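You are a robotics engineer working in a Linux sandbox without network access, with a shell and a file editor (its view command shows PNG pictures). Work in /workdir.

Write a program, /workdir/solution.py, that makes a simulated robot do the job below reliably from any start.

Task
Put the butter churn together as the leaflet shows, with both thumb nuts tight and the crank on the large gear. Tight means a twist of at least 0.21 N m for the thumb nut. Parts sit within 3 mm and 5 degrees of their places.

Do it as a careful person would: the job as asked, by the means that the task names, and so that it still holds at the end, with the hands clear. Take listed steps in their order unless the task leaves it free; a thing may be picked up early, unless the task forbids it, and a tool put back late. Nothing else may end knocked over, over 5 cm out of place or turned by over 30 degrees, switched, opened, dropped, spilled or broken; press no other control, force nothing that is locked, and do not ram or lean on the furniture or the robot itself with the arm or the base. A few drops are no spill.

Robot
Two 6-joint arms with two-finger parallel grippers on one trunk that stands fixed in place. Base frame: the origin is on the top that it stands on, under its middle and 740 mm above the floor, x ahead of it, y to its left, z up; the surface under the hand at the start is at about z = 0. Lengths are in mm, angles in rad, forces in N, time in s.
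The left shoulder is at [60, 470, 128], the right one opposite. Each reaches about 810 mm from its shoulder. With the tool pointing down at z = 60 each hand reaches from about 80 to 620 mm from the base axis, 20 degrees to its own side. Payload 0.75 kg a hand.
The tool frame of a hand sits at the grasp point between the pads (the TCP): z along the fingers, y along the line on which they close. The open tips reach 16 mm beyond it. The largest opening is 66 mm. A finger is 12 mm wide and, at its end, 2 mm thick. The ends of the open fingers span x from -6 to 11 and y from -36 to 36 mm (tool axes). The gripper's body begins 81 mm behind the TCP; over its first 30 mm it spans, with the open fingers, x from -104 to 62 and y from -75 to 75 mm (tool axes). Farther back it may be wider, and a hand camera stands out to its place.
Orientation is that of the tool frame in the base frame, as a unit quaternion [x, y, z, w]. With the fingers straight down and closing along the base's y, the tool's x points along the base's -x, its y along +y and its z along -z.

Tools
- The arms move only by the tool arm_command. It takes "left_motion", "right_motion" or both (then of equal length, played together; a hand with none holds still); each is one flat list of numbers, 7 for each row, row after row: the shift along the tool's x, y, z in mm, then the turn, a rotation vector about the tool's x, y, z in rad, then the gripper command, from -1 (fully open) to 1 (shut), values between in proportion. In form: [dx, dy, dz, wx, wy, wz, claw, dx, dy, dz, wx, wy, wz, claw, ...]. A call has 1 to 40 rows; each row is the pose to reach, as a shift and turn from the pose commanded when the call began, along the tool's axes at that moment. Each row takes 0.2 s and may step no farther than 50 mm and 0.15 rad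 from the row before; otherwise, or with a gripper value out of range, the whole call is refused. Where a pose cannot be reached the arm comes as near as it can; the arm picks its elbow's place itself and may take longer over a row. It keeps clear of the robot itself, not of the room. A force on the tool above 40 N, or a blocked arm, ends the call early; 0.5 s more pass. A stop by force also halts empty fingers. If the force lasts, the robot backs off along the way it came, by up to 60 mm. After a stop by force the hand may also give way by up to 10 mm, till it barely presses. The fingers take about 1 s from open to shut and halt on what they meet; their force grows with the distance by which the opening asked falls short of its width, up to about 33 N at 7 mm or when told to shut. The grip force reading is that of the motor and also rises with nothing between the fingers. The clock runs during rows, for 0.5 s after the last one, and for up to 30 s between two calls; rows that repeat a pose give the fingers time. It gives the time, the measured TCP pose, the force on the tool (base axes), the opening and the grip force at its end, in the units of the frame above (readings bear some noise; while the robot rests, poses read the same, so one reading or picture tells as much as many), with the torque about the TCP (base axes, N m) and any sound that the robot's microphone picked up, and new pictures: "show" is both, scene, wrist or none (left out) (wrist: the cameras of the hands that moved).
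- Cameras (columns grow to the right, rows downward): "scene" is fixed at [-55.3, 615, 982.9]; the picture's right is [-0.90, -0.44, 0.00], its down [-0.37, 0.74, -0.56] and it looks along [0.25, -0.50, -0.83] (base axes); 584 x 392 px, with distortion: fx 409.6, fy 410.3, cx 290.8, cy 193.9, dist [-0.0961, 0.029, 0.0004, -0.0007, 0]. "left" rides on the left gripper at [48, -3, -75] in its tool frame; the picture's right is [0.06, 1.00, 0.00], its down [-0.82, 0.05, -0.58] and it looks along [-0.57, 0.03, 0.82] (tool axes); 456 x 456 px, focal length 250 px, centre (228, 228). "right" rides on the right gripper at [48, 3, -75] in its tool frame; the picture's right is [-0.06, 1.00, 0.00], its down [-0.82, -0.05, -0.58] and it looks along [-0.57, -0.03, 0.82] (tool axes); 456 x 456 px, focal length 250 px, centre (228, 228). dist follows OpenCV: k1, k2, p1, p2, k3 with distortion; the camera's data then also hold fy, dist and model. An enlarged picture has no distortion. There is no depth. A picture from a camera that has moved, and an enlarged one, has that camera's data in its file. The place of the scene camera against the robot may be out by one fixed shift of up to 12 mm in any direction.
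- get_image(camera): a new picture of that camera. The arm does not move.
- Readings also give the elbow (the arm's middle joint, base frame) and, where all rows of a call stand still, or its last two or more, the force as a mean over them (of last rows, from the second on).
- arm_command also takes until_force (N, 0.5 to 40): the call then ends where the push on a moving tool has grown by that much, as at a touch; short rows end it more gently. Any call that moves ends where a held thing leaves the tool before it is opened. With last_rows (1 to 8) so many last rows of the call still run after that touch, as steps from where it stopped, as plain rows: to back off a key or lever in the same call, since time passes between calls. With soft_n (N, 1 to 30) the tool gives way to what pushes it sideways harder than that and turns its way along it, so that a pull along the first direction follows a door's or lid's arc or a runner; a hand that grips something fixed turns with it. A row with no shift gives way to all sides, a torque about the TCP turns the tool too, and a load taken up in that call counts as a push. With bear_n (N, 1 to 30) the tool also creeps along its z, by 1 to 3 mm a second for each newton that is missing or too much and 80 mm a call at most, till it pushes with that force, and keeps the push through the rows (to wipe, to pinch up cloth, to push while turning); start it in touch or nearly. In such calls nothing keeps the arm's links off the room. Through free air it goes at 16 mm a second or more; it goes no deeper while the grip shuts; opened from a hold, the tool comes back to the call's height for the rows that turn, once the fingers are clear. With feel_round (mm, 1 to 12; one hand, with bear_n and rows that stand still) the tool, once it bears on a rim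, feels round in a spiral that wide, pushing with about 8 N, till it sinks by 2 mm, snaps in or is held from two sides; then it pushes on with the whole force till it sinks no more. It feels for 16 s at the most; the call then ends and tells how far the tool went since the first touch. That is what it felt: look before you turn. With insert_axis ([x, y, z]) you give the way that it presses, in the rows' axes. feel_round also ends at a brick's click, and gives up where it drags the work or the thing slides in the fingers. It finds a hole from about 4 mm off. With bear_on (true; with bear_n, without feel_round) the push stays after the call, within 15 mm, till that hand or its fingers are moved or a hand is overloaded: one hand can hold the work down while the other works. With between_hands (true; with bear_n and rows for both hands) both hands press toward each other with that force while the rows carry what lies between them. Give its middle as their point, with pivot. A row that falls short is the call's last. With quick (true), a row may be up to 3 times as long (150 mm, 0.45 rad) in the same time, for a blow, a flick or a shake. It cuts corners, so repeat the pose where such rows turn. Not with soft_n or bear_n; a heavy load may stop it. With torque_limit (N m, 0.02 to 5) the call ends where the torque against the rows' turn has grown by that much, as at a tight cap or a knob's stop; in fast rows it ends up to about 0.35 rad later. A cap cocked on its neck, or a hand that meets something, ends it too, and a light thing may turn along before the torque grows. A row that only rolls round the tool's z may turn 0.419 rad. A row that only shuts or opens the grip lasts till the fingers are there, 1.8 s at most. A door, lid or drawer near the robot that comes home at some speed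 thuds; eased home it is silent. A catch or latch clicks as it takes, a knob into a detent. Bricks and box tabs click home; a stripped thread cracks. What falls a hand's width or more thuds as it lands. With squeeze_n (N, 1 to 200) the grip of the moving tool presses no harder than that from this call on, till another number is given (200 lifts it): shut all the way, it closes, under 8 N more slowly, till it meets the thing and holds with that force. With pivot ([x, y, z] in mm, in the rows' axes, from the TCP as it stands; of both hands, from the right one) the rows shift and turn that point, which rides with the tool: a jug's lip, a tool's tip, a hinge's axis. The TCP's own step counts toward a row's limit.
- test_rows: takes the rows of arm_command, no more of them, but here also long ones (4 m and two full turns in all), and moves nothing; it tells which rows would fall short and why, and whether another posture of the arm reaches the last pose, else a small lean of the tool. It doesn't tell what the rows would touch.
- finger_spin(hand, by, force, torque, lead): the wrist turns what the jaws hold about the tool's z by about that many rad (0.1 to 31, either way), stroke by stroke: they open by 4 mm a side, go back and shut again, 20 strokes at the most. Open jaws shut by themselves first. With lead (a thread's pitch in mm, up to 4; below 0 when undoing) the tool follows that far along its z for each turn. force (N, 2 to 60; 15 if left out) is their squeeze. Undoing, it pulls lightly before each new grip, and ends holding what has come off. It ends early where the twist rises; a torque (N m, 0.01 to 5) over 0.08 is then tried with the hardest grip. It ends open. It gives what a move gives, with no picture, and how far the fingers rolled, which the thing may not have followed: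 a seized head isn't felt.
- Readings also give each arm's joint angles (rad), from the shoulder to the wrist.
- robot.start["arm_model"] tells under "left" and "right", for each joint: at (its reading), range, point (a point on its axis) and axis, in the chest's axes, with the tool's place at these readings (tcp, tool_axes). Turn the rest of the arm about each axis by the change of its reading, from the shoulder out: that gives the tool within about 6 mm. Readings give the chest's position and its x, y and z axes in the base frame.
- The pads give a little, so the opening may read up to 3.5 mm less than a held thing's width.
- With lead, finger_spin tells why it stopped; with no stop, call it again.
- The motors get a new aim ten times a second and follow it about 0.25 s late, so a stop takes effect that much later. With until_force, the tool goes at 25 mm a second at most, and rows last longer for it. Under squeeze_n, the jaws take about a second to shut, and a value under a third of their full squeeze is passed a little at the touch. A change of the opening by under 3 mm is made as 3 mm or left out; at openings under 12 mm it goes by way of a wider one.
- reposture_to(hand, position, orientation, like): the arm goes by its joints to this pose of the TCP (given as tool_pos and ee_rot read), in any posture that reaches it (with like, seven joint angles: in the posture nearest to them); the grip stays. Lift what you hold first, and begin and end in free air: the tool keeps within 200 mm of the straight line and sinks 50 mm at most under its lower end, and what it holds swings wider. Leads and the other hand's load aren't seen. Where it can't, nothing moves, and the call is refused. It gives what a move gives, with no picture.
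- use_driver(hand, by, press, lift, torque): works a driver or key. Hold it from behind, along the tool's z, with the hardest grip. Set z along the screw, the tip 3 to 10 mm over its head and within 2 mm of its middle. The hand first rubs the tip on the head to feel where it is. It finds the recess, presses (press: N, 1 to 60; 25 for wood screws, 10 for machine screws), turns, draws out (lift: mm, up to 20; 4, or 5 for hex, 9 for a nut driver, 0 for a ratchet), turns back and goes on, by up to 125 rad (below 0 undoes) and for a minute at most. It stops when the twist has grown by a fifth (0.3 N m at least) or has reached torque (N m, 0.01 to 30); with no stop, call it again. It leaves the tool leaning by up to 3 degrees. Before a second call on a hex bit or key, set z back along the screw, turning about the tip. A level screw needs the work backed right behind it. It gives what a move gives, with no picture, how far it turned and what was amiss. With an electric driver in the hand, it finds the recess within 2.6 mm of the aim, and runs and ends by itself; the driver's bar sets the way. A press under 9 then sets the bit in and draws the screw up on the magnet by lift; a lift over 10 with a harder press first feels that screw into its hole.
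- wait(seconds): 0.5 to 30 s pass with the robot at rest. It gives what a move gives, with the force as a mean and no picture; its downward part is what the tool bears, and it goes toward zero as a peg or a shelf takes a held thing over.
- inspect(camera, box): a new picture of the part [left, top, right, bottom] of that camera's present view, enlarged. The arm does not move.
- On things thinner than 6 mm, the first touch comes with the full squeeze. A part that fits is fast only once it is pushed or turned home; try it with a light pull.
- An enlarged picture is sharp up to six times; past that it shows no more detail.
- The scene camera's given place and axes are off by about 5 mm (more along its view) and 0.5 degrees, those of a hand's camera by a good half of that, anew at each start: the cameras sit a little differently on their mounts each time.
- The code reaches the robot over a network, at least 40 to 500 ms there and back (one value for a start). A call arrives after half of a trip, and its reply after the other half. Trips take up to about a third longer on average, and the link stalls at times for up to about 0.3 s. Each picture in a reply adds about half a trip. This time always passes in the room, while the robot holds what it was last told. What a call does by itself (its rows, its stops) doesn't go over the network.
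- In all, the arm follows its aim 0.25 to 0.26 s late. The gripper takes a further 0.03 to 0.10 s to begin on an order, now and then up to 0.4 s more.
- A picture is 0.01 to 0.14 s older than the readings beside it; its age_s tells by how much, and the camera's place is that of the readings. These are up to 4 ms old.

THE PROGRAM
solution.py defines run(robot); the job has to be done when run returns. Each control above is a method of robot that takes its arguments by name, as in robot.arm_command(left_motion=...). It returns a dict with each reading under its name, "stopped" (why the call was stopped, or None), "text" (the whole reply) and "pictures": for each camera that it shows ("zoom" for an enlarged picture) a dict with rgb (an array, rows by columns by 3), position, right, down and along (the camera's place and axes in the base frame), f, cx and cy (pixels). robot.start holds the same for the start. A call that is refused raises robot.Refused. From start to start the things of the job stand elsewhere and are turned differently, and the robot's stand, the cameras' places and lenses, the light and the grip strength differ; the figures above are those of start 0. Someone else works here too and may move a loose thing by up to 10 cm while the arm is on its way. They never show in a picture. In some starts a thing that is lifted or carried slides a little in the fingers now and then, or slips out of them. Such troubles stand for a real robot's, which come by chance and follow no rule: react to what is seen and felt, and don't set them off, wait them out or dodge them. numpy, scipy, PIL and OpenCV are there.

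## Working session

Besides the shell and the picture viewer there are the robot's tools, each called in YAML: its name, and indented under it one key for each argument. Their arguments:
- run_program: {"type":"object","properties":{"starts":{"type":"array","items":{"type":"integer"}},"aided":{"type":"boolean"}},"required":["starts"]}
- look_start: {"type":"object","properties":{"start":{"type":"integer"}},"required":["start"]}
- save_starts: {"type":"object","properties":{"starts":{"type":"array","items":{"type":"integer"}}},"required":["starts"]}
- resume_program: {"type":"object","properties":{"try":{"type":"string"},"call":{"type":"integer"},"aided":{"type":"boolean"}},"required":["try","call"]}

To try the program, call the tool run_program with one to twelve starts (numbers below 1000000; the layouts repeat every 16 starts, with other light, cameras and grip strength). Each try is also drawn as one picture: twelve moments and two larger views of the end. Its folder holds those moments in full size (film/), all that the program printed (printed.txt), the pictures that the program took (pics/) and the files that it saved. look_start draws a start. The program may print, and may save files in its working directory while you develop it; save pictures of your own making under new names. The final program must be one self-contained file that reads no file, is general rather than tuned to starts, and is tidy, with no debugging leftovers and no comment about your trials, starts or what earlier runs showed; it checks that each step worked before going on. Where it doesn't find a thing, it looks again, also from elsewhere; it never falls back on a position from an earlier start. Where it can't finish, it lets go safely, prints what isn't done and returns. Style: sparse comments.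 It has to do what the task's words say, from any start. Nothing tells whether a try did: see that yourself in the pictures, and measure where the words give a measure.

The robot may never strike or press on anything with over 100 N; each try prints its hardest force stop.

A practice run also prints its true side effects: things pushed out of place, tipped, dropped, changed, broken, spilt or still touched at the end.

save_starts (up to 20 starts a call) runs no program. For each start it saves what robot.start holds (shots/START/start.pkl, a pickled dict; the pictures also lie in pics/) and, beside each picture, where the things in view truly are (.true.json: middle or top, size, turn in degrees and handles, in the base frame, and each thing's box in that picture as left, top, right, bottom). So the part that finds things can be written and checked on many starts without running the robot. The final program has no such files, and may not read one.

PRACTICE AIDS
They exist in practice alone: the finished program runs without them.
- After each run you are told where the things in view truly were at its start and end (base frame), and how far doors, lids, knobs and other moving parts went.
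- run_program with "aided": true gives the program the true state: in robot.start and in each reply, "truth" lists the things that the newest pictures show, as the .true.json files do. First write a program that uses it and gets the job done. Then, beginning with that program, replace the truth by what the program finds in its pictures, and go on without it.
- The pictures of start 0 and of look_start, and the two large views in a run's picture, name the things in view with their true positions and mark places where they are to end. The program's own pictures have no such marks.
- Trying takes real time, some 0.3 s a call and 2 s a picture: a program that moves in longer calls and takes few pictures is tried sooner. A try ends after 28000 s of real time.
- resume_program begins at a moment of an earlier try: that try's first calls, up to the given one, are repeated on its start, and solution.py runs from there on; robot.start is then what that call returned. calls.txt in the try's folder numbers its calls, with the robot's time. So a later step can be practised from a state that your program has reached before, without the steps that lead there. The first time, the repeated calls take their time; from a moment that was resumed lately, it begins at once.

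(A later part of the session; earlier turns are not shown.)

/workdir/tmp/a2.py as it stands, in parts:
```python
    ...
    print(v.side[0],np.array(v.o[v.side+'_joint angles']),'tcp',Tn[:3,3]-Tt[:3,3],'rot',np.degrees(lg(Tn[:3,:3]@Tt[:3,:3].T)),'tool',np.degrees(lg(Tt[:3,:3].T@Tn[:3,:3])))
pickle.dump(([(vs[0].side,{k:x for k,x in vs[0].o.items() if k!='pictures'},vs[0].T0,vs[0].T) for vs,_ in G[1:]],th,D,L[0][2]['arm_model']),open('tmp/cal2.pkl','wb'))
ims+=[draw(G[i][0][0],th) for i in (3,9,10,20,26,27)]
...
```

```bash
cd /workdir; mkdir -p src; cat > src/a_geometry.py <<'E'
"""Assemble the butter churn: jar, dasher, lid, thumb nuts, small gear, large gear, crank.

Lengths are in mm and angles in rad. Poses are 4x4 matrices; twists are (shift, turn).
"""
import cv2
import numpy as np
from scipy.spatial import ConvexHull
from scipy.spatial.transform import Rotation

PI = np.pi
DEG = PI / 180
norm = np.linalg.norm


class Trouble(Exception):
    """A step did not work out."""


# ---------------------------------------------------------------- geometry

def turn(vector):
    return cv2.Rodrigues(np.array(vector, float))[0]


def turn_of(R):
    return Rotation.from_matrix(R).as_rotvec()


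def rot_y(a):
    c, s = np.cos(a), np.sin(a)
    return np.array([[c, 0, s], [0, 1, 0], [-s, 0, c]])


def rot_z(a):
    c, s = np.cos(a), np.sin(a)
    return np.array([[c, -s, 0], [s, c, 0], [0, 0, 1]])


def pose(p=(0, 0, 0), R=None):
    T = np.eye(4)
    T[:3, 3] = p
    if R is not None:
        T[:3, :3] = R
    return T


def flat(x, y, z, yaw=0.0):
    return pose((x, y, z), rot_z(yaw))


def inv(T):
    return pose(-T[:3, :3].T @ T[:3, 3], T[:3, :3].T)


def apply(T, points):
    return np.asarray(points, float) @ T[:3, :3].T + T[:3, 3]


def raised(T, dz):
    return pose((0, 0, dz)) @ T


def step(twist):
    return pose(twist[:3], turn(twist[3:]))


def step_of(T):
    return np.r_[T[:3, 3], turn_of(T[:3, :3])]


def adjoint(T):
    R = T[:3, :3]
    return np.block([[R, np.cross(T[:3, 3], R.T).T], [np.zeros((3, 3)), R]])


def yaw_of(T):
    return np.arctan2(T[1, 0] - T[0, 1], T[0, 0] + T[1, 1])


def tilt_of(T):
    return np.arccos(np.clip(T[2, 2], -1, 1))


def wrap(a, period=2 * PI):
    return (a + period / 2) % period - period / 2


def pointing(yaw, lean=0.0):
    """Fingers down with the camera looking toward yaw; lean swings the tips that way."""
    return rot_z(yaw) @ rot_y(PI - lean)


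def spread(shift, height, tilt, yaw):
    """Standard deviations of a pose, the angles given in degrees."""
    return np.array([shift, shift, height, tilt * DEG, tilt * DEG, yaw * DEG])


# ---------------------------------------------------------------- shapes

def line(a, b):
    """Rows of (point, tangent), about one for each mm."""
    a, b = np.array(a, float), np.array(b, float)
    n = max(1, round(norm(b - a)))
    t = (np.arange(n)[:, None] + 0.5) / n
    return np.hstack([a + t * (b - a), np.tile((b - a) / norm(b - a), (n, 1))])


def arc(x, y, z, r, start=0.0, end=2 * PI):
    n = round(r * (end - start))
    a = start + (end - start) * (np.arange(n) + 0.5) / n
    return np.c_[x + r * np.cos(a), y + r * np.sin(a), z + 0 * a, -np.sin(a), np.cos(a), 0 * a]


def outline(corners, z):
    return np.vstack([line((*corners[i - 1], z), (*corners[i], z)) for i in range(len(corners))])


def uprights(corners, low, high):
    return np.vstack([line((*c, low), (*c, high)) for c in corners])


def rect(hx, hy, x=0.0):
    return [(x - hx, -hy), (x + hx, -hy), (x + hx, hy), (x - hx, hy)]


def polygon(r, n=16, x=0.0, y=0.0):
    return [(x + r * np.cos(a), y + r * np.sin(a)) for a in np.arange(n) * 2 * PI / n]


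def prism(corners, low, high):
    return np.array([(*c, z) for c in corners for z in (low, high)], float)


def rod(r, low, high, x=0.0, y=0.0):
    return prism(polygon(r, 16, x, y), low, high)


def planes(vertices):
    return np.unique(ConvexHull(vertices).equations.round(5), axis=0)


def blocked(points, eye, solids, margin):
    """Which points are hidden from eye by convex solids, each grown by margin."""
    hidden = np.zeros(len(points), bool)
    for solid in solids:
        near = points @ solid[:, :3].T + solid[:, 3] - margin
        rate = solid[:, :3] @ eye + solid[:, 3] - margin - near
        t = -near / np.where(abs(rate) < 1e-9, 1e-9, rate)
        hidden |= np.where(rate < 0, t, 0).max(1).clip(0) < np.where(rate >= 0, t, 1).min(1).clip(None, 1)
    return hidden


class Shape:
    """Sharp edges, upright round rods (r, low, high, x, y), convex solids and coloured spots."""

    def __init__(self, edges, rods=(), solids=(), spots=(), colour=None, period=2 * PI, contrast=6.0):
        self.edges, self.rods, self.colour = np.vstack(edges), rods, colour
        self.period, self.contrast = period, contrast
        self.spots = np.array(spots, float).reshape(-1, 3)
        self.solids = [planes(s) for s in solids]
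        self.points = np.vstack([self.edges[::6, :3], *solids])
        self.height = self.points[:, 2].max()
        self.radius = norm(self.points[:, :2], axis=1).max()

    def contours(self, eye):
        found = [self.edges]
        for r, low, high, x, y in self.rods:
            away = np.hypot(eye[0] - x, eye[1] - y)
            if away > 1.2 * r:
                angles = np.arctan2(eye[1] - y, eye[0] - x) + np.arccos(r / away) * np.array([1, -1])
                found.append(uprights([(x + r * np.cos(a), y + r * np.sin(a)) for a in angles], low, high))
        return np.vstack(found)


POST_X, SHOULDER_Z, STUD_Z = 85.1, 137.0, 164.0
BASE_Z, RECESS_Z, JAR_FLOOR = 23.0, 16.0, 5.0
SPIGOT, LID_TOP, PIN_Y, PIN_TOP = 5.0, 17.0, 40.5, 35.0
TRAY_FLOOR, TRAY_HALF = 4.0, 124.8
DASHER_TOP, HUB_TOP, CRANK_HOLE = 145.0, 22.0, -25.5
SMALL_TEETH, LARGE_TEETH = 10, 22


def disc_spots(r, z, n=8):
    return [(*c, z) for c in polygon(r, n)]


def teeth(count, root, tip, top):
    """Edges and solids of a gear's teeth; one tooth lies along y."""
    flank = np.array([(root, -1.45), (tip - 2.6, -1.35), (tip, -0.4), (tip, 0.4), (tip - 2.6, 1.35), (root, 1.45)])
    edges, solids = [], []
    for a in PI / 2 + np.arange(count) * 2 * PI / count:
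        c = flank @ rot_z(a)[:2, :2].T
        edges += [line((*c[i], top), (*c[i + 1], top)) for i in (0, 1, 3, 4)]
        edges.append(uprights(c[2:4], 1, top - 1))
        solids.append(prism(c, 0, top))
    return edges, solids


def stand_shape():
    base, sides = rect(110, 68), (-POST_X, POST_X)
    return Shape(
        [outline(base, BASE_Z), outline(base, 0)[::2], uprights(base, 0, BASE_Z), arc(0, 0, BASE_Z, 53.4)]
        + [arc(x, 0, SHOULDER_Z, 7.5) for x in sides],
        [r for x in sides for r in ((7.5, BASE_Z + 12, SHOULDER_Z, x, 0), (4, SHOULDER_Z + 2, STUD_Z - 2, x, 0))],
        [prism(base, 0, BASE_Z)] + [s for x in sides for s in (rod(7.5, 0, SHOULDER_Z, x), rod(4, 0, STUD_Z, x))],
        [(x, y, BASE_Z) for x in (-100, -65, 65, 100) for y in (-58, -30, 30, 58)], "brown", PI)


def tray_shape():
    h, c = TRAY_HALF, TRAY_HALF - 18
    edges = [line(*(np.array([(-c, h, 9.5), (c, h, 9.5)]) @ rot_z(k * PI / 2))) for k in range(4)]
    spots = [(x, y, TRAY_FLOOR) for x in np.linspace(-110, 110, 6) for y in np.linspace(-110, 110, 6)]
    return Shape(edges, spots=spots, colour="tray", period=PI / 2)


def jar_shape():
    shape = Shape([arc(0, 0, 120, 52), arc(0, 0, 120, 48), arc(0, 0, JAR_FLOOR, 48)],
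                  [(52, 5, 118, 0, 0)], period=0, contrast=2.5)
    shape.points = np.vstack([arc(0, 0, z, 52)[::8, :3] for z in range(0, 121, 20)])
    return shape


def dasher_shape():
    end, blades = rect(3.75, 3.75), (rect(43.5, 2.4), rect(2.4, 43.5))
    edges = [outline(end, DASHER_TOP), uprights(end, 126, DASHER_TOP - 1), arc(0, 0, 124.5, 5.9)]
    for k in range(4):
        for y in (-2.4, 2.4):
            ends = np.array([(9, y, 58.6), (37, y, 58.6), (43.3, y, 8), (43.3, y, 52)]) @ rot_z(k * PI / 2)
            edges += [line(*ends[:2]), line(*ends[2:])[::2]]
    return Shape(edges, [(5.9, 64, 123, 0, 0)],
                 [prism(end, 0, DASHER_TOP), rod(5.9, 0, 124.5)] + [prism(b, 0, 58.6) for b in blades],
                 disc_spots(18, 57, 4) + disc_spots(32, 57, 4) + disc_spots(5.95, 80) + disc_spots(5.95, 105),
                 "wood", PI / 2)


def lid_shape():
    ears, joint = rect(102, 18), np.arcsin(18 / 56)
    edges = [arc(0, 0, LID_TOP, 6.4), uprights(ears, SPIGOT, LID_TOP)]
    for s in (-1, 1):
        edges.append(arc(s * POST_X, 0, LID_TOP, 5))
        for z, every in ((LID_TOP, 1), (SPIGOT, 2)):
            rim = [arc(0, 0, z, 56, s * PI / 2 - PI / 2 + joint, s * PI / 2 + PI / 2 - joint),
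                   line((s * 102, -18, z), (s * 102, 18, z))]
            rim += [line((s * 54, y, z), (s * 102, y, z)) for y in (-18, 18)]
            edges += [e[::every] for e in rim]
    return Shape(edges, [(4, LID_TOP + 1, PIN_TOP - 2, 0, PIN_Y)],
                 [rod(56, SPIGOT, LID_TOP), prism(ears, SPIGOT, LID_TOP), rod(4, SPIGOT, PIN_TOP, 0, PIN_Y),
                  rod(46, 0, SPIGOT)],
                 disc_spots(25, LID_TOP) + disc_spots(49, LID_TOP, 10)
                 + [(x, y, LID_TOP) for x in (-96, -70, 70, 96) for y in (-12, 12)], "wood")


def nut_shape():
    rim = polygon(14, 12)
    return Shape([outline(rim, 15), outline(rim, 3.5)[::2], arc(0, 0, 15, 4.2)], [(13.8, 4, 14, 0, 0)],
                 [prism(rim, 3.5, 15), rod(7, 0, 3.5)], disc_spots(7, 15) + disc_spots(11.5, 15), "yellow", PI / 6)


def small_gear_shape():
    edges, solids = teeth(SMALL_TEETH, 9.6, 15, 9.2)
    hole = outline(rect(4.45, 4.45), 19)
    return Shape(edges + [hole, hole, arc(0, 0, 18.5, 8.7)], [(8.8, 11, 18, 0, 0)],
                 solids + [rod(8.7, 0, 18.5), rod(9.4, 0, 9.2)], disc_spots(7.3, 19), "yellow", PI)


def large_gear_shape():
    edges, solids = teeth(LARGE_TEETH, 25, 30, 9.2)
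    end = rect(5.15, 5.15)
    square = [outline(end, 35.6), uprights(end, HUB_TOP + 1, 35)]
    return Shape(edges + 2 * square + [outline(end, HUB_TOP), arc(0, 0, HUB_TOP - 0.3, 9.4), arc(0, 0, 9.3, 9.5)],
                 [(9.5, 11, HUB_TOP - 1, 0, 0)],
                 solids + [rod(24.5, 0, 9.2), rod(9.4, 0, HUB_TOP - 0.3), prism(end, 0, 35.6)],
                 disc_spots(15, 9.3) + disc_spots(21, 9.3), "red", PI)


def crank_shape():
    bar = rect(36.5, 11)
    return Shape([outline(bar, 11), outline(bar, 0)[::2], uprights(bar, 0, 11),
                  outline(rect(6.25, 6.25, CRANK_HOLE), 11), arc(25.6, 0, 42.3, 8.4)[::2]],
                 [(9, 13, 40, 25.6, 0)], [prism(bar, 0, 11), rod(8.3, 0, 42.3, 25.6), rod(9, 0, 40, 25.6)],
                 [(25.6 + x, y, 44) for x, y in polygon(4.5, 6)], "wood")


SHAPES = {"stand": stand_shape(), "tray": tray_shape(), "jar": jar_shape(), "dasher": dasher_shape(),
          "lid": lid_shape(), "nut": nut_shape(), "small gear": small_gear_shape(),
          "large gear": large_gear_shape(), "crank": crank_shape()}

# One finger, with y measured outward from its pad.
FINGER = np.array([(x, y, 16) for x in (-1, 8.6) for y in (0, 1.6)]
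                  + [(x, y, -62) for x in (-3.6, 24.6) for y in (3.3, 36)], float)
KNUCKLE = prism([(-4, 3.3), (36, 3.3), (36, 60), (-4, 60)], -81, -54)
FINGER_EDGES = [((7.8, 0, 16), (-0.2, 0, 16)), ((-1.1, 0.1, 14), (-2.5, 2, -30)), ((9.2, 2.7, 13.4), (13.9, 13.05, -10))]
PALM = [prism(rect(83, 75, -21), -190, -81), prism(rect(24, 26, 50), -105, -68)]


def both_fingers(points, opening):
    return [(np.array(points, float) + (0, opening / 2, 0)) * (1, s, 1) for s in (1, -1)]


def finger_shape(opening):
    edges = [line(*ends) for edge in FINGER_EDGES for ends in both_fingers(edge, opening)]
    return Shape(edges, solids=both_fingers(FINGER, opening) + both_fingers(KNUCKLE, opening))


def hand_solids(opening):
    return both_fingers(FINGER, opening) + both_fingers(KNUCKLE * (1, 0.72, 1), opening) + PALM
E
cat > src/b_belief.py <<'E'


# ---------------------------------------------------------------- what is known, and how well

class Belief:
    """One Kalman filter over the arms' errors, the camera mounts and the things' poses."""

    def __init__(self):
        self.cov = np.zeros((0, 0))
        self.members = []

    def add(self, member, size):
        n = len(self.cov)
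        self.cov = np.pad(self.cov, (0, size))
        self.members.append(member)
        return slice(n, n + size)

    def reset(self, slot, sigma):
        self.cov[slot, :] = self.cov[:, slot] = 0
        self.cov[slot, slot] = np.diag(np.square(sigma))

    def loosen(self, slot, sigma):
        self.cov[slot, slot] += np.diag(np.square(sigma))

    def relative(self, eye, frame):
        """The pose of frame seen from eye, and how that changes with the state."""
        T = frame.world()
        return inv(eye.world()) @ T, adjoint(inv(T)) @ (frame.jacobian() - eye.jacobian())

    def update(self, eye, frame, seen, information):
        total = np.zeros(len(self.cov))
        for _ in range(5):
            T, J = self.relative(eye, frame)
            gain = self.cov @ J.T @ np.linalg.solve(np.eye(6) + information @ J @ self.cov @ J.T, information)
            change = gain @ (step_of(inv(T) @ seen) + J @ total) - total
            total += change
            for member in self.members:
                member.shift(change[member.slot])
            if abs(change).max() < 0.01:
                break
        cov = self.cov - gain @ J @ self.cov
        self.cov = (cov + cov.T) / 2


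class Frame:
    """A pose that rides on a parent frame, or stands in the base frame."""

    def __init__(self, belief, parent=None, local=np.eye(4), sigma=np.zeros(6)):
        self.belief, self.slot = belief, belief.add(self, 6)
        self.put(parent, local, sigma)

    def put(self, parent, local, sigma):
        self.parent, self.local = parent, local.copy()
        self.belief.reset(self.slot, sigma)

    def loosen(self, sigma):
        self.belief.loosen(self.slot, sigma)

    def shift(self, change):
        self.local = self.local @ step(change)

    def world(self):
        return self.parent.world() @ self.local if self.parent else self.local

    def jacobian(self):
        J = self.parent.jacobian() if self.parent else np.zeros((6, len(self.belief.cov)))
        J[:, self.slot] += adjoint(self.world())
        return J


class Thing(Frame):
    def __init__(self, belief, kind):
        super().__init__(belief)
        self.kind, self.shape = kind, SHAPES[kind]
        self.known = self.fitted = False

    def points(self):
        return apply(self.world(), self.shape.points)


class Linkage:
    """An arm's kinematics. Joints are mirrored on the left, so that both arms read alike."""

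    def __init__(self, start, side):
        model = start["arm_model"][side]
        self.signs = np.array([-1, 1, 1, -1, 1, -1]) if side == "left" else np.ones(6)
        shoulder, elbow, wrist = (np.array(model["point"][i], float) for i in (1, 3, 5))
        self.shoulder = shoulder + np.round(start["chest position"])
        self.upper, self.fore = norm(elbow - shoulder), norm(wrist - elbow)
        self.hand = norm(model["tcp"] - wrist)
        self.crook = np.arctan2(self.fore ** 0 * 60, np.sqrt(self.upper ** 2 - 60 ** 2))
        self.limits = np.sort(self.joints(np.array(model["range"]).T).T, axis=1)

    def joints(self, readings):
        return np.asarray(readings, float)[..., [0, 1, 3, 4, 5, 6]] * self.signs

    def chain(self, q):
        """The tool's pose, and a point on each joint's axis with its direction."""
        waist = rot_z(q[0])
        fore = waist @ rot_y(q[1] + q[2])
        roll = fore @ rot_z(q[3])
        R = roll @ rot_y(q[4]) @ rot_z(q[5])
        elbow = self.shoulder + self.upper * (waist @ rot_y(q[1] + self.crook))[:, 2]
        wrist = elbow + self.fore * fore[:, 2]
        points = np.array([self.shoulder, self.shoulder, elbow, wrist, wrist, wrist])
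        axes = np.array([waist[:, 2], waist[:, 1], waist[:, 1], fore[:, 2], roll[:, 1], R[:, 2]])
        return pose(wrist + self.hand * R[:, 2], R), points, axes

    def forward(self, q):
        return self.chain(q)[0]

    def stretch(self, T):
        """How much farther the wrist could go from the shoulder."""
        return self.upper + self.fore - norm(T[:3, 3] - self.hand * T[:3, 2] - self.shoulder)

    def inverse(self, T):
        w = T[:3, 3] - self.hand * T[:3, 2] - self.shoulder
        bend = np.arccos(np.clip((w @ w - self.upper ** 2 - self.fore ** 2) / (2 * self.upper * self.fore), -1, 1))
        pitch = (np.arctan2(np.hypot(w[0], w[1]), w[2])
                 - np.arctan2(self.fore * np.sin(bend), self.upper + self.fore * np.cos(bend)))
        waist = np.arctan2(w[1], w[0])
        M = (rot_z(waist) @ rot_y(pitch + bend)).T @ T[:3, :3]
        return np.array([waist, pitch - self.crook, bend + self.crook, np.arctan2(M[1, 2], M[0, 2]),
                         np.arccos(np.clip(M[2, 2], -1, 1)), np.arctan2(M[2, 1], -M[2, 0])])


class Tool:
    """The true tool frame: the readings, corrected by joint offsets, sag, a shift and passing slack."""

    SLACK = np.r_[[0.45] * 3, [0.1 * DEG] * 3]
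    JITTER = np.r_[[0.08] * 3, [0.04 * DEG] * 3]

    def __init__(self, belief, linkage):
        self.belief, self.linkage, self.slot = belief, linkage, belief.add(self, 18)
        self.errors = np.zeros(18)
        self.q = self.read = None
        belief.reset(self.slot, np.r_[np.array([1.5, 1.5, 2, 2.5, 2.5, 2.5, 0.3, 0.3, 0.3]) * DEG, 4, 4, 4, self.SLACK])

    def follow(self, q, read):
        if self.q is not None:
            slack, cov = slice(self.slot.stop - 6, self.slot.stop), self.belief.cov
            keep = np.exp(-norm(q - self.q) / 0.6)
            self.errors[12:] *= keep
            cov[slack, :] *= keep
            cov[:, slack] *= keep
            self.belief.loosen(slack, np.hypot(self.SLACK * np.sqrt(1 - keep ** 2), self.JITTER))
        self.q, self.read = q, read

    def shift(self, change):
        self.errors += change

    def offsets(self, q):
        """The matrix that takes the first nine errors to joint offsets at q."""
        _, points, axes = self.linkage.chain(q)
        lever = np.cross(points[5] + 100 * axes[5] - points, (0, 0, -1 / 400))
        return np.c_[np.eye(6), np.diag((lever * axes).sum(1))[:, [1, 2, 4]]]

    def true_joints(self):
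        return self.q + self.offsets(self.q) @ self.errors[:9]

    def world(self):
        bent = self.linkage.forward(self.true_joints()) @ inv(self.linkage.forward(self.q))
        return pose(self.errors[9:12]) @ bent @ self.read @ step(self.errors[12:])

    def jacobian(self):
        _, points, axes = self.linkage.chain(self.true_joints())
        twists = np.vstack([np.cross(points + self.errors[9:12], axes).T, axes.T])
        J = np.zeros((6, len(self.belief.cov)))
        J[:, self.slot] = np.c_[twists @ self.offsets(self.q), np.eye(6)[:, :3], adjoint(self.world())]
        return J

    def joints_for(self, T):
        """The joint readings at which the tool truly stands at T."""
        q = self.linkage.inverse(pose(-self.errors[9:12]) @ T)
        return q - self.offsets(q) @ self.errors[:9]
E
sed -i 's/self.crook = .*/self.crook = np.arccos((elbow - shoulder)[2] \/ self.upper)\n        self.crook = 0.1974/' src/b_belief.py
python3 - <<'E'
s=open('/workdir/src/b_belief.py').read()
s=s.replace("""        self.crook = np.arccos((elbow - shoulder)[2] / self.upper)
        self.crook = 0.1974
""","""        upper, fore = elbow - shoulder, wrist - elbow
        self.crook = model["at"][3] - np.arctan2(np.cross(upper, fore) @ model["axis"][3], upper @ fore)
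""")
open('/workdir/src/b_belief.py','w').write(s)
E
cat > src/c_vision.py <<'E'


# ---------------------------------------------------------------- pictures

class View:
    """One picture from a hand's camera."""

    def __init__(self, picture):
        self.rgb = np.asarray(picture["rgb"])
        self.f, self.centre = picture["f"], np.array([picture["cx"], picture["cy"]]) - 0.5
        self.size = np.array(self.rgb.shape[1::-1])
        self.smooth = cv2.GaussianBlur(self.rgb.astype(np.float32), (0, 0), 0.8)
        self.slopes = {}

    def pixels(self, points):
        return self.centre + self.f * points[..., :2] / points[..., 2:3].clip(1)

    def inside(self, uv, border=3):
        return ((uv > border) & (uv < self.size - 1 - border)).all(-1)

    def project(self, T, edges):
        """Pixels, edge normals and pixels per mm along the edge."""
        points = apply(T, edges[:, :3])
        uv = self.pixels(points)
        along = (self.pixels(points + 0.1 * edges[:, 3:] @ T[:3, :3].T) - uv) * 10
        length = norm(along, axis=1) + 1e-9
        return uv, np.c_[-along[:, 1], along[:, 0]] / length[:, None], length * (points[:, 2] > 20)

    def support(self, uv, normals, blur, contrast):
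        """From 0 to 1: how well the picture shows an edge across each normal."""
        if blur not in self.slopes:
            soft = cv2.GaussianBlur(self.rgb.astype(np.float32), (0, 0), blur)
            gx, gy = (cv2.Sobel(soft, -1, *d) * blur / 8 for d in ((1, 0), (0, 1)))
            self.slopes[blur] = np.dstack([(gx * gx).sum(2), 2 * (gx * gy).sum(2), (gy * gy).sum(2)])
        at = np.rint(uv.clip(0, self.size - 1)).astype(int)
        xx, xy, yy = np.moveaxis(self.slopes[blur][at[..., 1], at[..., 0]], -1, 0)
        c, s = normals[..., 0], normals[..., 1]
        across = (xx * c * c + xy * c * s + yy * s * s).clip(0)
        sharp = (np.sqrt(across) - 1.5 * np.sqrt((xx + yy - across).clip(0))).clip(0)
        return sharp / (sharp + contrast) * self.inside(uv, 1)

    def nearest_edges(self, uv, normals, reach, contrast):
        """The offset along each normal to the likeliest edge, and its weight."""
        k = np.arange(-reach - 1, reach + 1.1, 0.5)
        profile = 0
        for aside in (-1, 0, 1):
            grid = (uv + aside * normals[:, ::-1] * (1, -1))[:, None] + k[:, None] * normals[:, None]
            grid = grid.astype(np.float32)
            profile = profile + cv2.remap(self.smooth, grid[..., 0], grid[..., 1], cv2.INTER_CUBIC,
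                                          borderMode=cv2.BORDER_REPLICATE) / 3
        slope = norm(profile[:, 2:] - profile[:, :-2], axis=2)
        before, here, after, k = slope[:, :-2], slope[:, 1:-1], slope[:, 2:], k[2:-2]
        merit = ((here > before) & (here >= after) & (here > 0.55 * contrast)) * np.sqrt(here)
        merit = merit * np.exp(-0.5 * (k / (0.6 * reach)) ** 2)
        at = np.arange(len(uv)), merit.argmax(1)
        a, b, c = before[at], here[at], after[at]
        offset = k[at[1]] + 0.25 * (a - c) / np.minimum(a - 2 * b + c, -1e-6)
        return offset.clip(-reach, reach), (merit[at] > 0) * np.minimum(b / (1.6 * contrast), 1)

    def colours(self, white):
        """Masks of the parts' colours, with the light's own colour taken out."""
        hue, saturation, value = cv2.split(cv2.cvtColor(self.smooth / np.float32(white), cv2.COLOR_RGB2HSV))
        hue = wrap(hue, 360)
        return {
            "red": (abs(hue) < 11) & (saturation > 0.52) & (value > 0.2),
            "brown": (hue > 6) & (hue < 31) & (saturation > 0.17) & (saturation < 0.7) & (value > 0.2) & (value < 1),
            "wood": (hue > 22) & (hue < 42) & (saturation > 0.3) & (saturation < 0.74) & (value > 0.5),
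            "yellow": (hue > 34) & (hue < 60) & (saturation > 0.66) & (value > 0.25),
            "tray": ((abs(hue) > 150) & (saturation > 0.2)) | ((saturation < 0.16) & (value > 0.3) & (value < 0.78)),
        }


class Match:
    """A shape fitted to the edges in one picture. Poses are in the camera's frame."""

    rng = np.random.default_rng(0)

    def __init__(self, view, shape, T, cov, screens):
        self.view, self.shape, self.screens = view, shape, screens
        self.T = self.guess = T
        self.cov = cov + np.diag(spread(0.05, 0.05, 0.02, 0.02) ** 2)
        self.information = np.zeros((6, 6))
        self.quality = self.merit = 0.0
        self.choose_edges()

    def unhidden(self, points):
        free = ~blocked(points, inv(self.T)[:3, 3], self.shape.solids, -0.15)
        for T, solids, margin in self.screens:
            if free.any():
                free[free] = ~blocked(apply(inv(T) @ self.T, points[free]), inv(T)[:3, 3], solids, margin)
        return free

    def choose_edges(self):
        edges = self.shape.contours(inv(self.T)[:3, 3])
        uv, _, length = self.view.project(self.T, edges)
        length = length * self.view.inside(uv)
        spacing = max(2.5, length.sum() / 700)
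        edges = edges[np.arange(len(edges)) * 0.618034 % 1 < length / spacing]
        self.edges = edges[self.unhidden(edges[:, :3])]

    def rates(self, normals):
        """How far each edge moves along its normal, in pixels, with a twist of the shape."""
        p = apply(self.T, self.edges[:, :3])
        g = np.c_[normals, -(normals * p[:, :2]).sum(1) / p[:, 2]] * self.view.f / p[:, 2:] @ self.T[:3, :3]
        return np.c_[g, np.cross(self.edges[:, :3], g)]

    def doubt(self):
        J = self.rates(self.view.project(self.T, self.edges)[1])
        return np.sqrt(np.percentile(((J @ self.cov) * J).sum(1), 85))

    def search(self, tries=1200):
        """Try random poses within the doubt, from coarse to fine."""
        doubt, root = self.doubt(), np.linalg.cholesky(self.cov)
        edges = self.edges[::max(1, len(self.edges) // 110)]
        best, scale = np.zeros(6), 1.3
        while scale * doubt > 0.7:
            blur = 2 ** np.clip(round(np.log2(scale * doubt / 5)), 0, 3)
            draws = best + scale * self.rng.standard_normal((tries, 6)) * (np.arange(tries) > 0)[:, None]
            twists = draws @ root.T
            R = self.guess[:3, :3] @ Rotation.from_rotvec(twists[:, 3:]).as_matrix()
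            points = edges[:, :3] @ R.transpose(0, 2, 1) + apply(self.guess, twists[:, :3])[:, None]
            uv = self.view.pixels(points)
            along = self.view.pixels(points + edges[:, 3:] @ R.transpose(0, 2, 1)) - uv
            normals = along[..., ::-1] * (-1, 1) / (norm(along, axis=2, keepdims=True) + 1e-9)
            score = self.view.support(uv, normals, 1.1 * blur, self.shape.contrast).mean(1)
            k = (score - 0.002 * (draws ** 2).sum(1)).argmax()
            best, scale, tries = draws[k], scale * 0.42, max(tries // 2, 150)
            self.T, self.merit = self.guess @ step(twists[k]), score[k]

    def refine(self):
        grain = max(1.0, 0.3 * self.view.f / norm(self.T[:3, 3]))
        for i, reach in enumerate(np.array([4, 3, 2.5, 2, 2]) * grain):
            if i in (0, 2):
                self.choose_edges()
            if len(self.edges) < 12:
                return
            uv, normals, _ = self.view.project(self.T, self.edges)
            offset, strength = self.view.nearest_edges(uv, normals, reach, self.shape.contrast)
            J, moved = self.rates(normals), np.zeros(6)
            for _ in range(3):
                weight = strength / (1 + ((offset - J @ moved) / (0.35 * reach)) ** 2) ** 2 / (0.8 * grain) ** 2
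                H = J.T @ (weight[:, None] * J)
                so_far = step_of(inv(self.guess) @ self.T)
                pull = J.T @ (weight * offset)
                moved = np.linalg.solve(np.eye(6) + self.cov @ H, self.cov @ pull - so_far)
            self.T = self.T @ step(moved)
        hit = (strength > 0) & (abs(offset - J @ moved) < 0.9 * grain)
        self.quality = hit.mean()
        self.merit = self.view.support(uv, normals, 1.1, self.shape.contrast).mean()
        # The edges of one shape err together, which bounds what one picture can tell.
        slant = 0.12 / self.shape.radius + 0.03 * DEG
        self.information = np.linalg.solve(np.eye(6) + H * np.square([0.1] * 3 + [slant] * 3), H)
        free = np.linalg.solve(H + np.diag(spread(2, 2, 4, 4) ** -2), pull - H @ moved)
        self.seen = self.T @ step(free)

    def run(self, tries=1200):
        if len(self.edges) >= 12:
            self.search(tries)
            self.refine()
        return self

    def coloured(self, masks):
        """The share of the shape's spots in view that have its colour."""
        spots = self.shape.spots
        uv = self.view.pixels(apply(self.T, spots))
        shown = self.view.inside(uv) & self.unhidden(spots)
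        at = np.rint(uv[shown]).astype(int)
        return masks[self.shape.colour][at[:, 1], at[:, 0]].mean() if shown.sum() > 2 else 0.0
E
cat src/a_geometry.py src/b_belief.py src/c_vision.py > dev/core.py; cd dev; python3 -c "
import core,pickle,numpy as np
for s in (0,5):
  st=pickle.load(open(f'../shots/{s}/start.pkl','rb'))
  for side in ('left','right'):
    l=core.Linkage(st,side); q=l.joints(st[side+'_joint angles']); T=l.forward(q)
    print(l.shoulder,l.upper,l.fore,l.hand,l.crook,T[:3,3]-st[side+'_tool_pos'],np.round(l.inverse(T)-q,6))
print(l.limits)
"
```

```text
[ 60. 470. 128.] 305.8617498151739 299.9729487803859 199.73577546348577 0.19587487873719045 [-0.79059141 -0.48662938 -0.41666274] [-0.  0.  0. -0.  0. -0.]
[  60. -470.  128.] 305.85805531324496 299.9977333247703 199.71915281214268 0.19606308774633097 [-0.07045208 -0.12144541 -0.24493759] [-0. -0.  0.  0.  0.  0.]
[ 60. 470. 128.] 305.87425520955503 299.97668242715133 199.7242849530322 0.19580271620784506 [-0.09513388 -0.02836741  0.18970242] [ 0.  0. -0.  0.  0.  0.]
[  60. -470.  128.] 305.9001634520649 299.9596806239132 199.7180262269783 0.19584917109318734 [-0.05504154 -0.08145796 -0.12621586] [ 0. -0. -0. -0.  0.  0.]
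[[-3.05433  3.05433]
 [-1.81514  1.22173]
 [ 0.03491  3.10669]
 [-3.05433  3.05433]
 [-1.8326   2.19911]
 [-3.05433  3.05433]]
```

```bash
cd /workdir; ls; ls src dev runs tmp; cat src/a_geometry.py
```

```text
dev
pics
runs
shots
solution.py
src
start0
tmp
dev:
core.py
e1.py
e2.py
e3.py
e4.py
exp0.py
log.py
off.py

runs:
002_start1
003_start2
004_start2
005_start18
006_start18
007_start18

src:
a_geometry.py
b_belief.py
c_vision.py

tmp:
a1.py
a2.py
a3.py
a4.py
a5.py
cal2.pkl
cal4.pkl
m.png
m2.png
mask_left.npy
mask_right.npy
mont.py
"""Assemble the butter churn: jar, dasher, lid, thumb nuts, small gear, large gear, crank.

Lengths are in mm and angles in rad. Poses are 4x4 matrices; twists are (shift, turn).
"""
import cv2
import numpy as np
from scipy.spatial import ConvexHull
from scipy.spatial.transform import Rotation

PI = np.pi
DEG = PI / 180
norm = np.linalg.norm


class Trouble(Exception):
    """A step did not work out."""


# ---------------------------------------------------------------- geometry

def turn(vector):
    return cv2.Rodrigues(np.array(vector, float))[0]


def turn_of(R):
    return Rotation.from_matrix(R).as_rotvec()


def rot_y(a):
    c, s = np.cos(a), np.sin(a)
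    return np.array([[c, 0, s], [0, 1, 0], [-s, 0, c]])


def rot_z(a):
    c, s = np.cos(a), np.sin(a)
    return np.array([[c, -s, 0], [s, c, 0], [0, 0, 1]])


def pose(p=(0, 0, 0), R=None):
    T = np.eye(4)
    T[:3, 3] = p
    if R is not None:
        T[:3, :3] = R
    return T


def flat(x, y, z, yaw=0.0):
    return pose((x, y, z), rot_z(yaw))


def inv(T):
    return pose(-T[:3, :3].T @ T[:3, 3], T[:3, :3].T)


def apply(T, points):
    return np.asarray(points, float) @ T[:3, :3].T + T[:3, 3]


def raised(T, dz):
    return pose((0, 0, dz)) @ T


def step(twist):
    return pose(twist[:3], turn(twist[3:]))


def step_of(T):
    return np.r_[T[:3, 3], turn_of(T[:3, :3])]


def adjoint(T):
    R = T[:3, :3]
    return np.block([[R, np.cross(T[:3, 3], R.T).T], [np.zeros((3, 3)), R]])


def yaw_of(T):
    return np.arctan2(T[1, 0] - T[0, 1], T[0, 0] + T[1, 1])


def tilt_of(T):
    return np.arccos(np.clip(T[2, 2], -1, 1))


def wrap(a, period=2 * PI):
    return (a + period / 2) % period - period / 2


def pointing(yaw, lean=0.0):
    """Fingers down with the camera looking toward yaw; lean swings the tips that way."""
    return rot_z(yaw) @ rot_y(PI - lean)


def spread(shift, height, tilt, yaw):
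    """Standard deviations of a pose, the angles given in degrees."""
    return np.array([shift, shift, height, tilt * DEG, tilt * DEG, yaw * DEG])


# ---------------------------------------------------------------- shapes

def line(a, b):
    """Rows of (point, tangent), about one for each mm."""
    a, b = np.array(a, float), np.array(b, float)
    n = max(1, round(norm(b - a)))
    t = (np.arange(n)[:, None] + 0.5) / n
    return np.hstack([a + t * (b - a), np.tile((b - a) / norm(b - a), (n, 1))])


def arc(x, y, z, r, start=0.0, end=2 * PI):
    n = round(r * (end - start))
    a = start + (end - start) * (np.arange(n) + 0.5) / n
    return np.c_[x + r * np.cos(a), y + r * np.sin(a), z + 0 * a, -np.sin(a), np.cos(a), 0 * a]


def outline(corners, z):
    return np.vstack([line((*corners[i - 1], z), (*corners[i], z)) for i in range(len(corners))])


def uprights(corners, low, high):
    return np.vstack([line((*c, low), (*c, high)) for c in corners])


def rect(hx, hy, x=0.0):
    return [(x - hx, -hy), (x + hx, -hy), (x + hx, hy), (x - hx, hy)]


def polygon(r, n=16, x=0.0, y=0.0):
    return [(x + r * np.cos(a), y + r * np.sin(a)) for a in np.arange(n) * 2 * PI / n]


def prism(corners, low, high):
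    return np.array([(*c, z) for c in corners for z in (low, high)], float)


def rod(r, low, high, x=0.0, y=0.0):
    return prism(polygon(r, 16, x, y), low, high)


def planes(vertices):
    return np.unique(ConvexHull(vertices).equations.round(5), axis=0)


def blocked(points, eye, solids, margin):
    """Which points are hidden from eye by convex solids, each grown by margin."""
    hidden = np.zeros(len(points), bool)
    for solid in solids:
        near = points @ solid[:, :3].T + solid[:, 3] - margin
        rate = solid[:, :3] @ eye + solid[:, 3] - margin - near
        t = -near / np.where(abs(rate) < 1e-9, 1e-9, rate)
        hidden |= np.where(rate < 0, t, 0).max(1).clip(0) < np.where(rate >= 0, t, 1).min(1).clip(None, 1)
    return hidden


class Shape:
    """Sharp edges, upright round rods (r, low, high, x, y), convex solids and coloured spots."""

    def __init__(self, edges, rods=(), solids=(), spots=(), colour=None, period=2 * PI, contrast=6.0):
        self.edges, self.rods, self.colour = np.vstack(edges), rods, colour
        self.period, self.contrast = period, contrast
        self.spots = np.array(spots, float).reshape(-1, 3)
        self.solids = [planes(s) for s in solids]
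        self.points = np.vstack([self.edges[::6, :3], *solids])
        self.height = self.points[:, 2].max()
        self.radius = norm(self.points[:, :2], axis=1).max()

    def contours(self, eye):
        found = [self.edges]
        for r, low, high, x, y in self.rods:
            away = np.hypot(eye[0] - x, eye[1] - y)
            if away > 1.2 * r:
                angles = np.arctan2(eye[1] - y, eye[0] - x) + np.arccos(r / away) * np.array([1, -1])
                found.append(uprights([(x + r * np.cos(a), y + r * np.sin(a)) for a in angles], low, high))
        return np.vstack(found)


POST_X, SHOULDER_Z, STUD_Z = 85.1, 137.0, 164.0
BASE_Z, RECESS_Z, JAR_FLOOR = 23.0, 16.0, 5.0
SPIGOT, LID_TOP, PIN_Y, PIN_TOP = 5.0, 17.0, 40.5, 35.0
TRAY_FLOOR, TRAY_HALF = 4.0, 124.8
DASHER_TOP, HUB_TOP, CRANK_HOLE = 145.0, 22.0, -25.5
SMALL_TEETH, LARGE_TEETH = 10, 22


def disc_spots(r, z, n=8):
    return [(*c, z) for c in polygon(r, n)]


def teeth(count, root, tip, top):
    """Edges and solids of a gear's teeth; one tooth lies along y."""
    flank = np.array([(root, -1.45), (tip - 2.6, -1.35), (tip, -0.4), (tip, 0.4), (tip - 2.6, 1.35), (root, 1.45)])
    edges, solids = [], []
    for a in PI / 2 + np.arange(count) * 2 * PI / count:
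        c = flank @ rot_z(a)[:2, :2].T
        edges += [line((*c[i], top), (*c[i + 1], top)) for i in (0, 1, 3, 4)]
        edges.append(uprights(c[2:4], 1, top - 1))
        solids.append(prism(c, 0, top))
    return edges, solids


def stand_shape():
    base, sides = rect(110, 68), (-POST_X, POST_X)
    return Shape(
        [outline(base, BASE_Z), outline(base, 0)[::2], uprights(base, 0, BASE_Z), arc(0, 0, BASE_Z, 53.4)]
        + [arc(x, 0, SHOULDER_Z, 7.5) for x in sides],
        [r for x in sides for r in ((7.5, BASE_Z + 12, SHOULDER_Z, x, 0), (4, SHOULDER_Z + 2, STUD_Z - 2, x, 0))],
        [prism(base, 0, BASE_Z)] + [s for x in sides for s in (rod(7.5, 0, SHOULDER_Z, x), rod(4, 0, STUD_Z, x))],
        [(x, y, BASE_Z) for x in (-100, -65, 65, 100) for y in (-58, -30, 30, 58)], "brown", PI)


def tray_shape():
    h, c = TRAY_HALF, TRAY_HALF - 18
    edges = [line(*(np.array([(-c, h, 9.5), (c, h, 9.5)]) @ rot_z(k * PI / 2))) for k in range(4)]
    spots = [(x, y, TRAY_FLOOR) for x in np.linspace(-110, 110, 6) for y in np.linspace(-110, 110, 6)]
    return Shape(edges, spots=spots, colour="tray", period=PI / 2)


def jar_shape():
    shape = Shape([arc(0, 0, 120, 52), arc(0, 0, 120, 48), arc(0, 0, JAR_FLOOR, 48)],
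                  [(52, 5, 118, 0, 0)], period=0, contrast=2.5)
    shape.points = np.vstack([arc(0, 0, z, 52)[::8, :3] for z in range(0, 121, 20)])
    return shape


def dasher_shape():
    end, blades = rect(3.75, 3.75), (rect(43.5, 2.4), rect(2.4, 43.5))
    edges = [outline(end, DASHER_TOP), uprights(end, 126, DASHER_TOP - 1), arc(0, 0, 124.5, 5.9)]
    for k in range(4):
        for y in (-2.4, 2.4):
            ends = np.array([(9, y, 58.6), (37, y, 58.6), (43.3, y, 8), (43.3, y, 52)]) @ rot_z(k * PI / 2)
            edges += [line(*ends[:2]), line(*ends[2:])[::2]]
    return Shape(edges, [(5.9, 64, 123, 0, 0)],
                 [prism(end, 0, DASHER_TOP), rod(5.9, 0, 124.5)] + [prism(b, 0, 58.6) for b in blades],
                 disc_spots(18, 57, 4) + disc_spots(32, 57, 4) + disc_spots(5.95, 80) + disc_spots(5.95, 105),
                 "wood", PI / 2)


def lid_shape():
    ears, joint = rect(102, 18), np.arcsin(18 / 56)
    edges = [arc(0, 0, LID_TOP, 6.4), uprights(ears, SPIGOT, LID_TOP)]
    for s in (-1, 1):
        edges.append(arc(s * POST_X, 0, LID_TOP, 5))
        for z, every in ((LID_TOP, 1), (SPIGOT, 2)):
            rim = [arc(0, 0, z, 56, s * PI / 2 - PI / 2 + joint, s * PI / 2 + PI / 2 - joint),
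                   line((s * 102, -18, z), (s * 102, 18, z))]
            rim += [line((s * 54, y, z), (s * 102, y, z)) for y in (-18, 18)]
            edges += [e[::every] for e in rim]
    return Shape(edges, [(4, LID_TOP + 1, PIN_TOP - 2, 0, PIN_Y)],
                 [rod(56, SPIGOT, LID_TOP), prism(ears, SPIGOT, LID_TOP), rod(4, SPIGOT, PIN_TOP, 0, PIN_Y),
                  rod(46, 0, SPIGOT)],
                 disc_spots(25, LID_TOP) + disc_spots(49, LID_TOP, 10)
                 + [(x, y, LID_TOP) for x in (-96, -70, 70, 96) for y in (-12, 12)], "wood")


def nut_shape():
    rim = polygon(14, 12)
    return Shape([outline(rim, 15), outline(rim, 3.5)[::2], arc(0, 0, 15, 4.2)], [(13.8, 4, 14, 0, 0)],
                 [prism(rim, 3.5, 15), rod(7, 0, 3.5)], disc_spots(7, 15) + disc_spots(11.5, 15), "yellow", PI / 6)


def small_gear_shape():
    edges, solids = teeth(SMALL_TEETH, 9.6, 15, 9.2)
    hole = outline(rect(4.45, 4.45), 19)
    return Shape(edges + [hole, hole, arc(0, 0, 18.5, 8.7)], [(8.8, 11, 18, 0, 0)],
                 solids + [rod(8.7, 0, 18.5), rod(9.4, 0, 9.2)], disc_spots(7.3, 19), "yellow", PI)


def large_gear_shape():
    edges, solids = teeth(LARGE_TEETH, 25, 30, 9.2)
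    end = rect(5.15, 5.15)
    square = [outline(end, 35.6), uprights(end, HUB_TOP + 1, 35)]
    return Shape(edges + 2 * square + [outline(end, HUB_TOP), arc(0, 0, HUB_TOP - 0.3, 9.4), arc(0, 0, 9.3, 9.5)],
                 [(9.5, 11, HUB_TOP - 1, 0, 0)],
                 solids + [rod(24.5, 0, 9.2), rod(9.4, 0, HUB_TOP - 0.3), prism(end, 0, 35.6)],
                 disc_spots(15, 9.3) + disc_spots(21, 9.3), "red", PI)


def crank_shape():
    bar = rect(36.5, 11)
    return Shape([outline(bar, 11), outline(bar, 0)[::2], uprights(bar, 0, 11),
                  outline(rect(6.25, 6.25, CRANK_HOLE), 11), arc(25.6, 0, 42.3, 8.4)[::2]],
                 [(9, 13, 40, 25.6, 0)], [prism(bar, 0, 11), rod(8.3, 0, 42.3, 25.6), rod(9, 0, 40, 25.6)],
                 [(25.6 + x, y, 44) for x, y in polygon(4.5, 6)], "wood")


SHAPES = {"stand": stand_shape(), "tray": tray_shape(), "jar": jar_shape(), "dasher": dasher_shape(),
          "lid": lid_shape(), "nut": nut_shape(), "small gear": small_gear_shape(),
          "large gear": large_gear_shape(), "crank": crank_shape()}

# One finger, with y measured outward from its pad.
FINGER = np.array([(x, y, 16) for x in (-1, 8.6) for y in (0, 1.6)]
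                  + [(x, y, -62) for x in (-3.6, 24.6) for y in (3.3, 36)], float)
KNUCKLE = prism([(-4, 3.3), (36, 3.3), (36, 60), (-4, 60)], -81, -54)
FINGER_EDGES = [((7.8, 0, 16), (-0.2, 0, 16)), ((-1.1, 0.1, 14), (-2.5, 2, -30)), ((9.2, 2.7, 13.4), (13.9, 13.05, -10))]
PALM = [prism(rect(83, 75, -21), -190, -81), prism(rect(24, 26, 50), -105, -68)]


def both_fingers(points, opening):
    return [(np.array(points, float) + (0, opening / 2, 0)) * (1, s, 1) for s in (1, -1)]


def finger_shape(opening):
    edges = [line(*ends) for edge in FINGER_EDGES for ends in both_fingers(edge, opening)]
    return Shape(edges, solids=both_fingers(FINGER, opening) + both_fingers(KNUCKLE, opening))


def hand_solids(opening):
    return both_fingers(FINGER, opening) + both_fingers(KNUCKLE * (1, 0.72, 1), opening) + PALM
```

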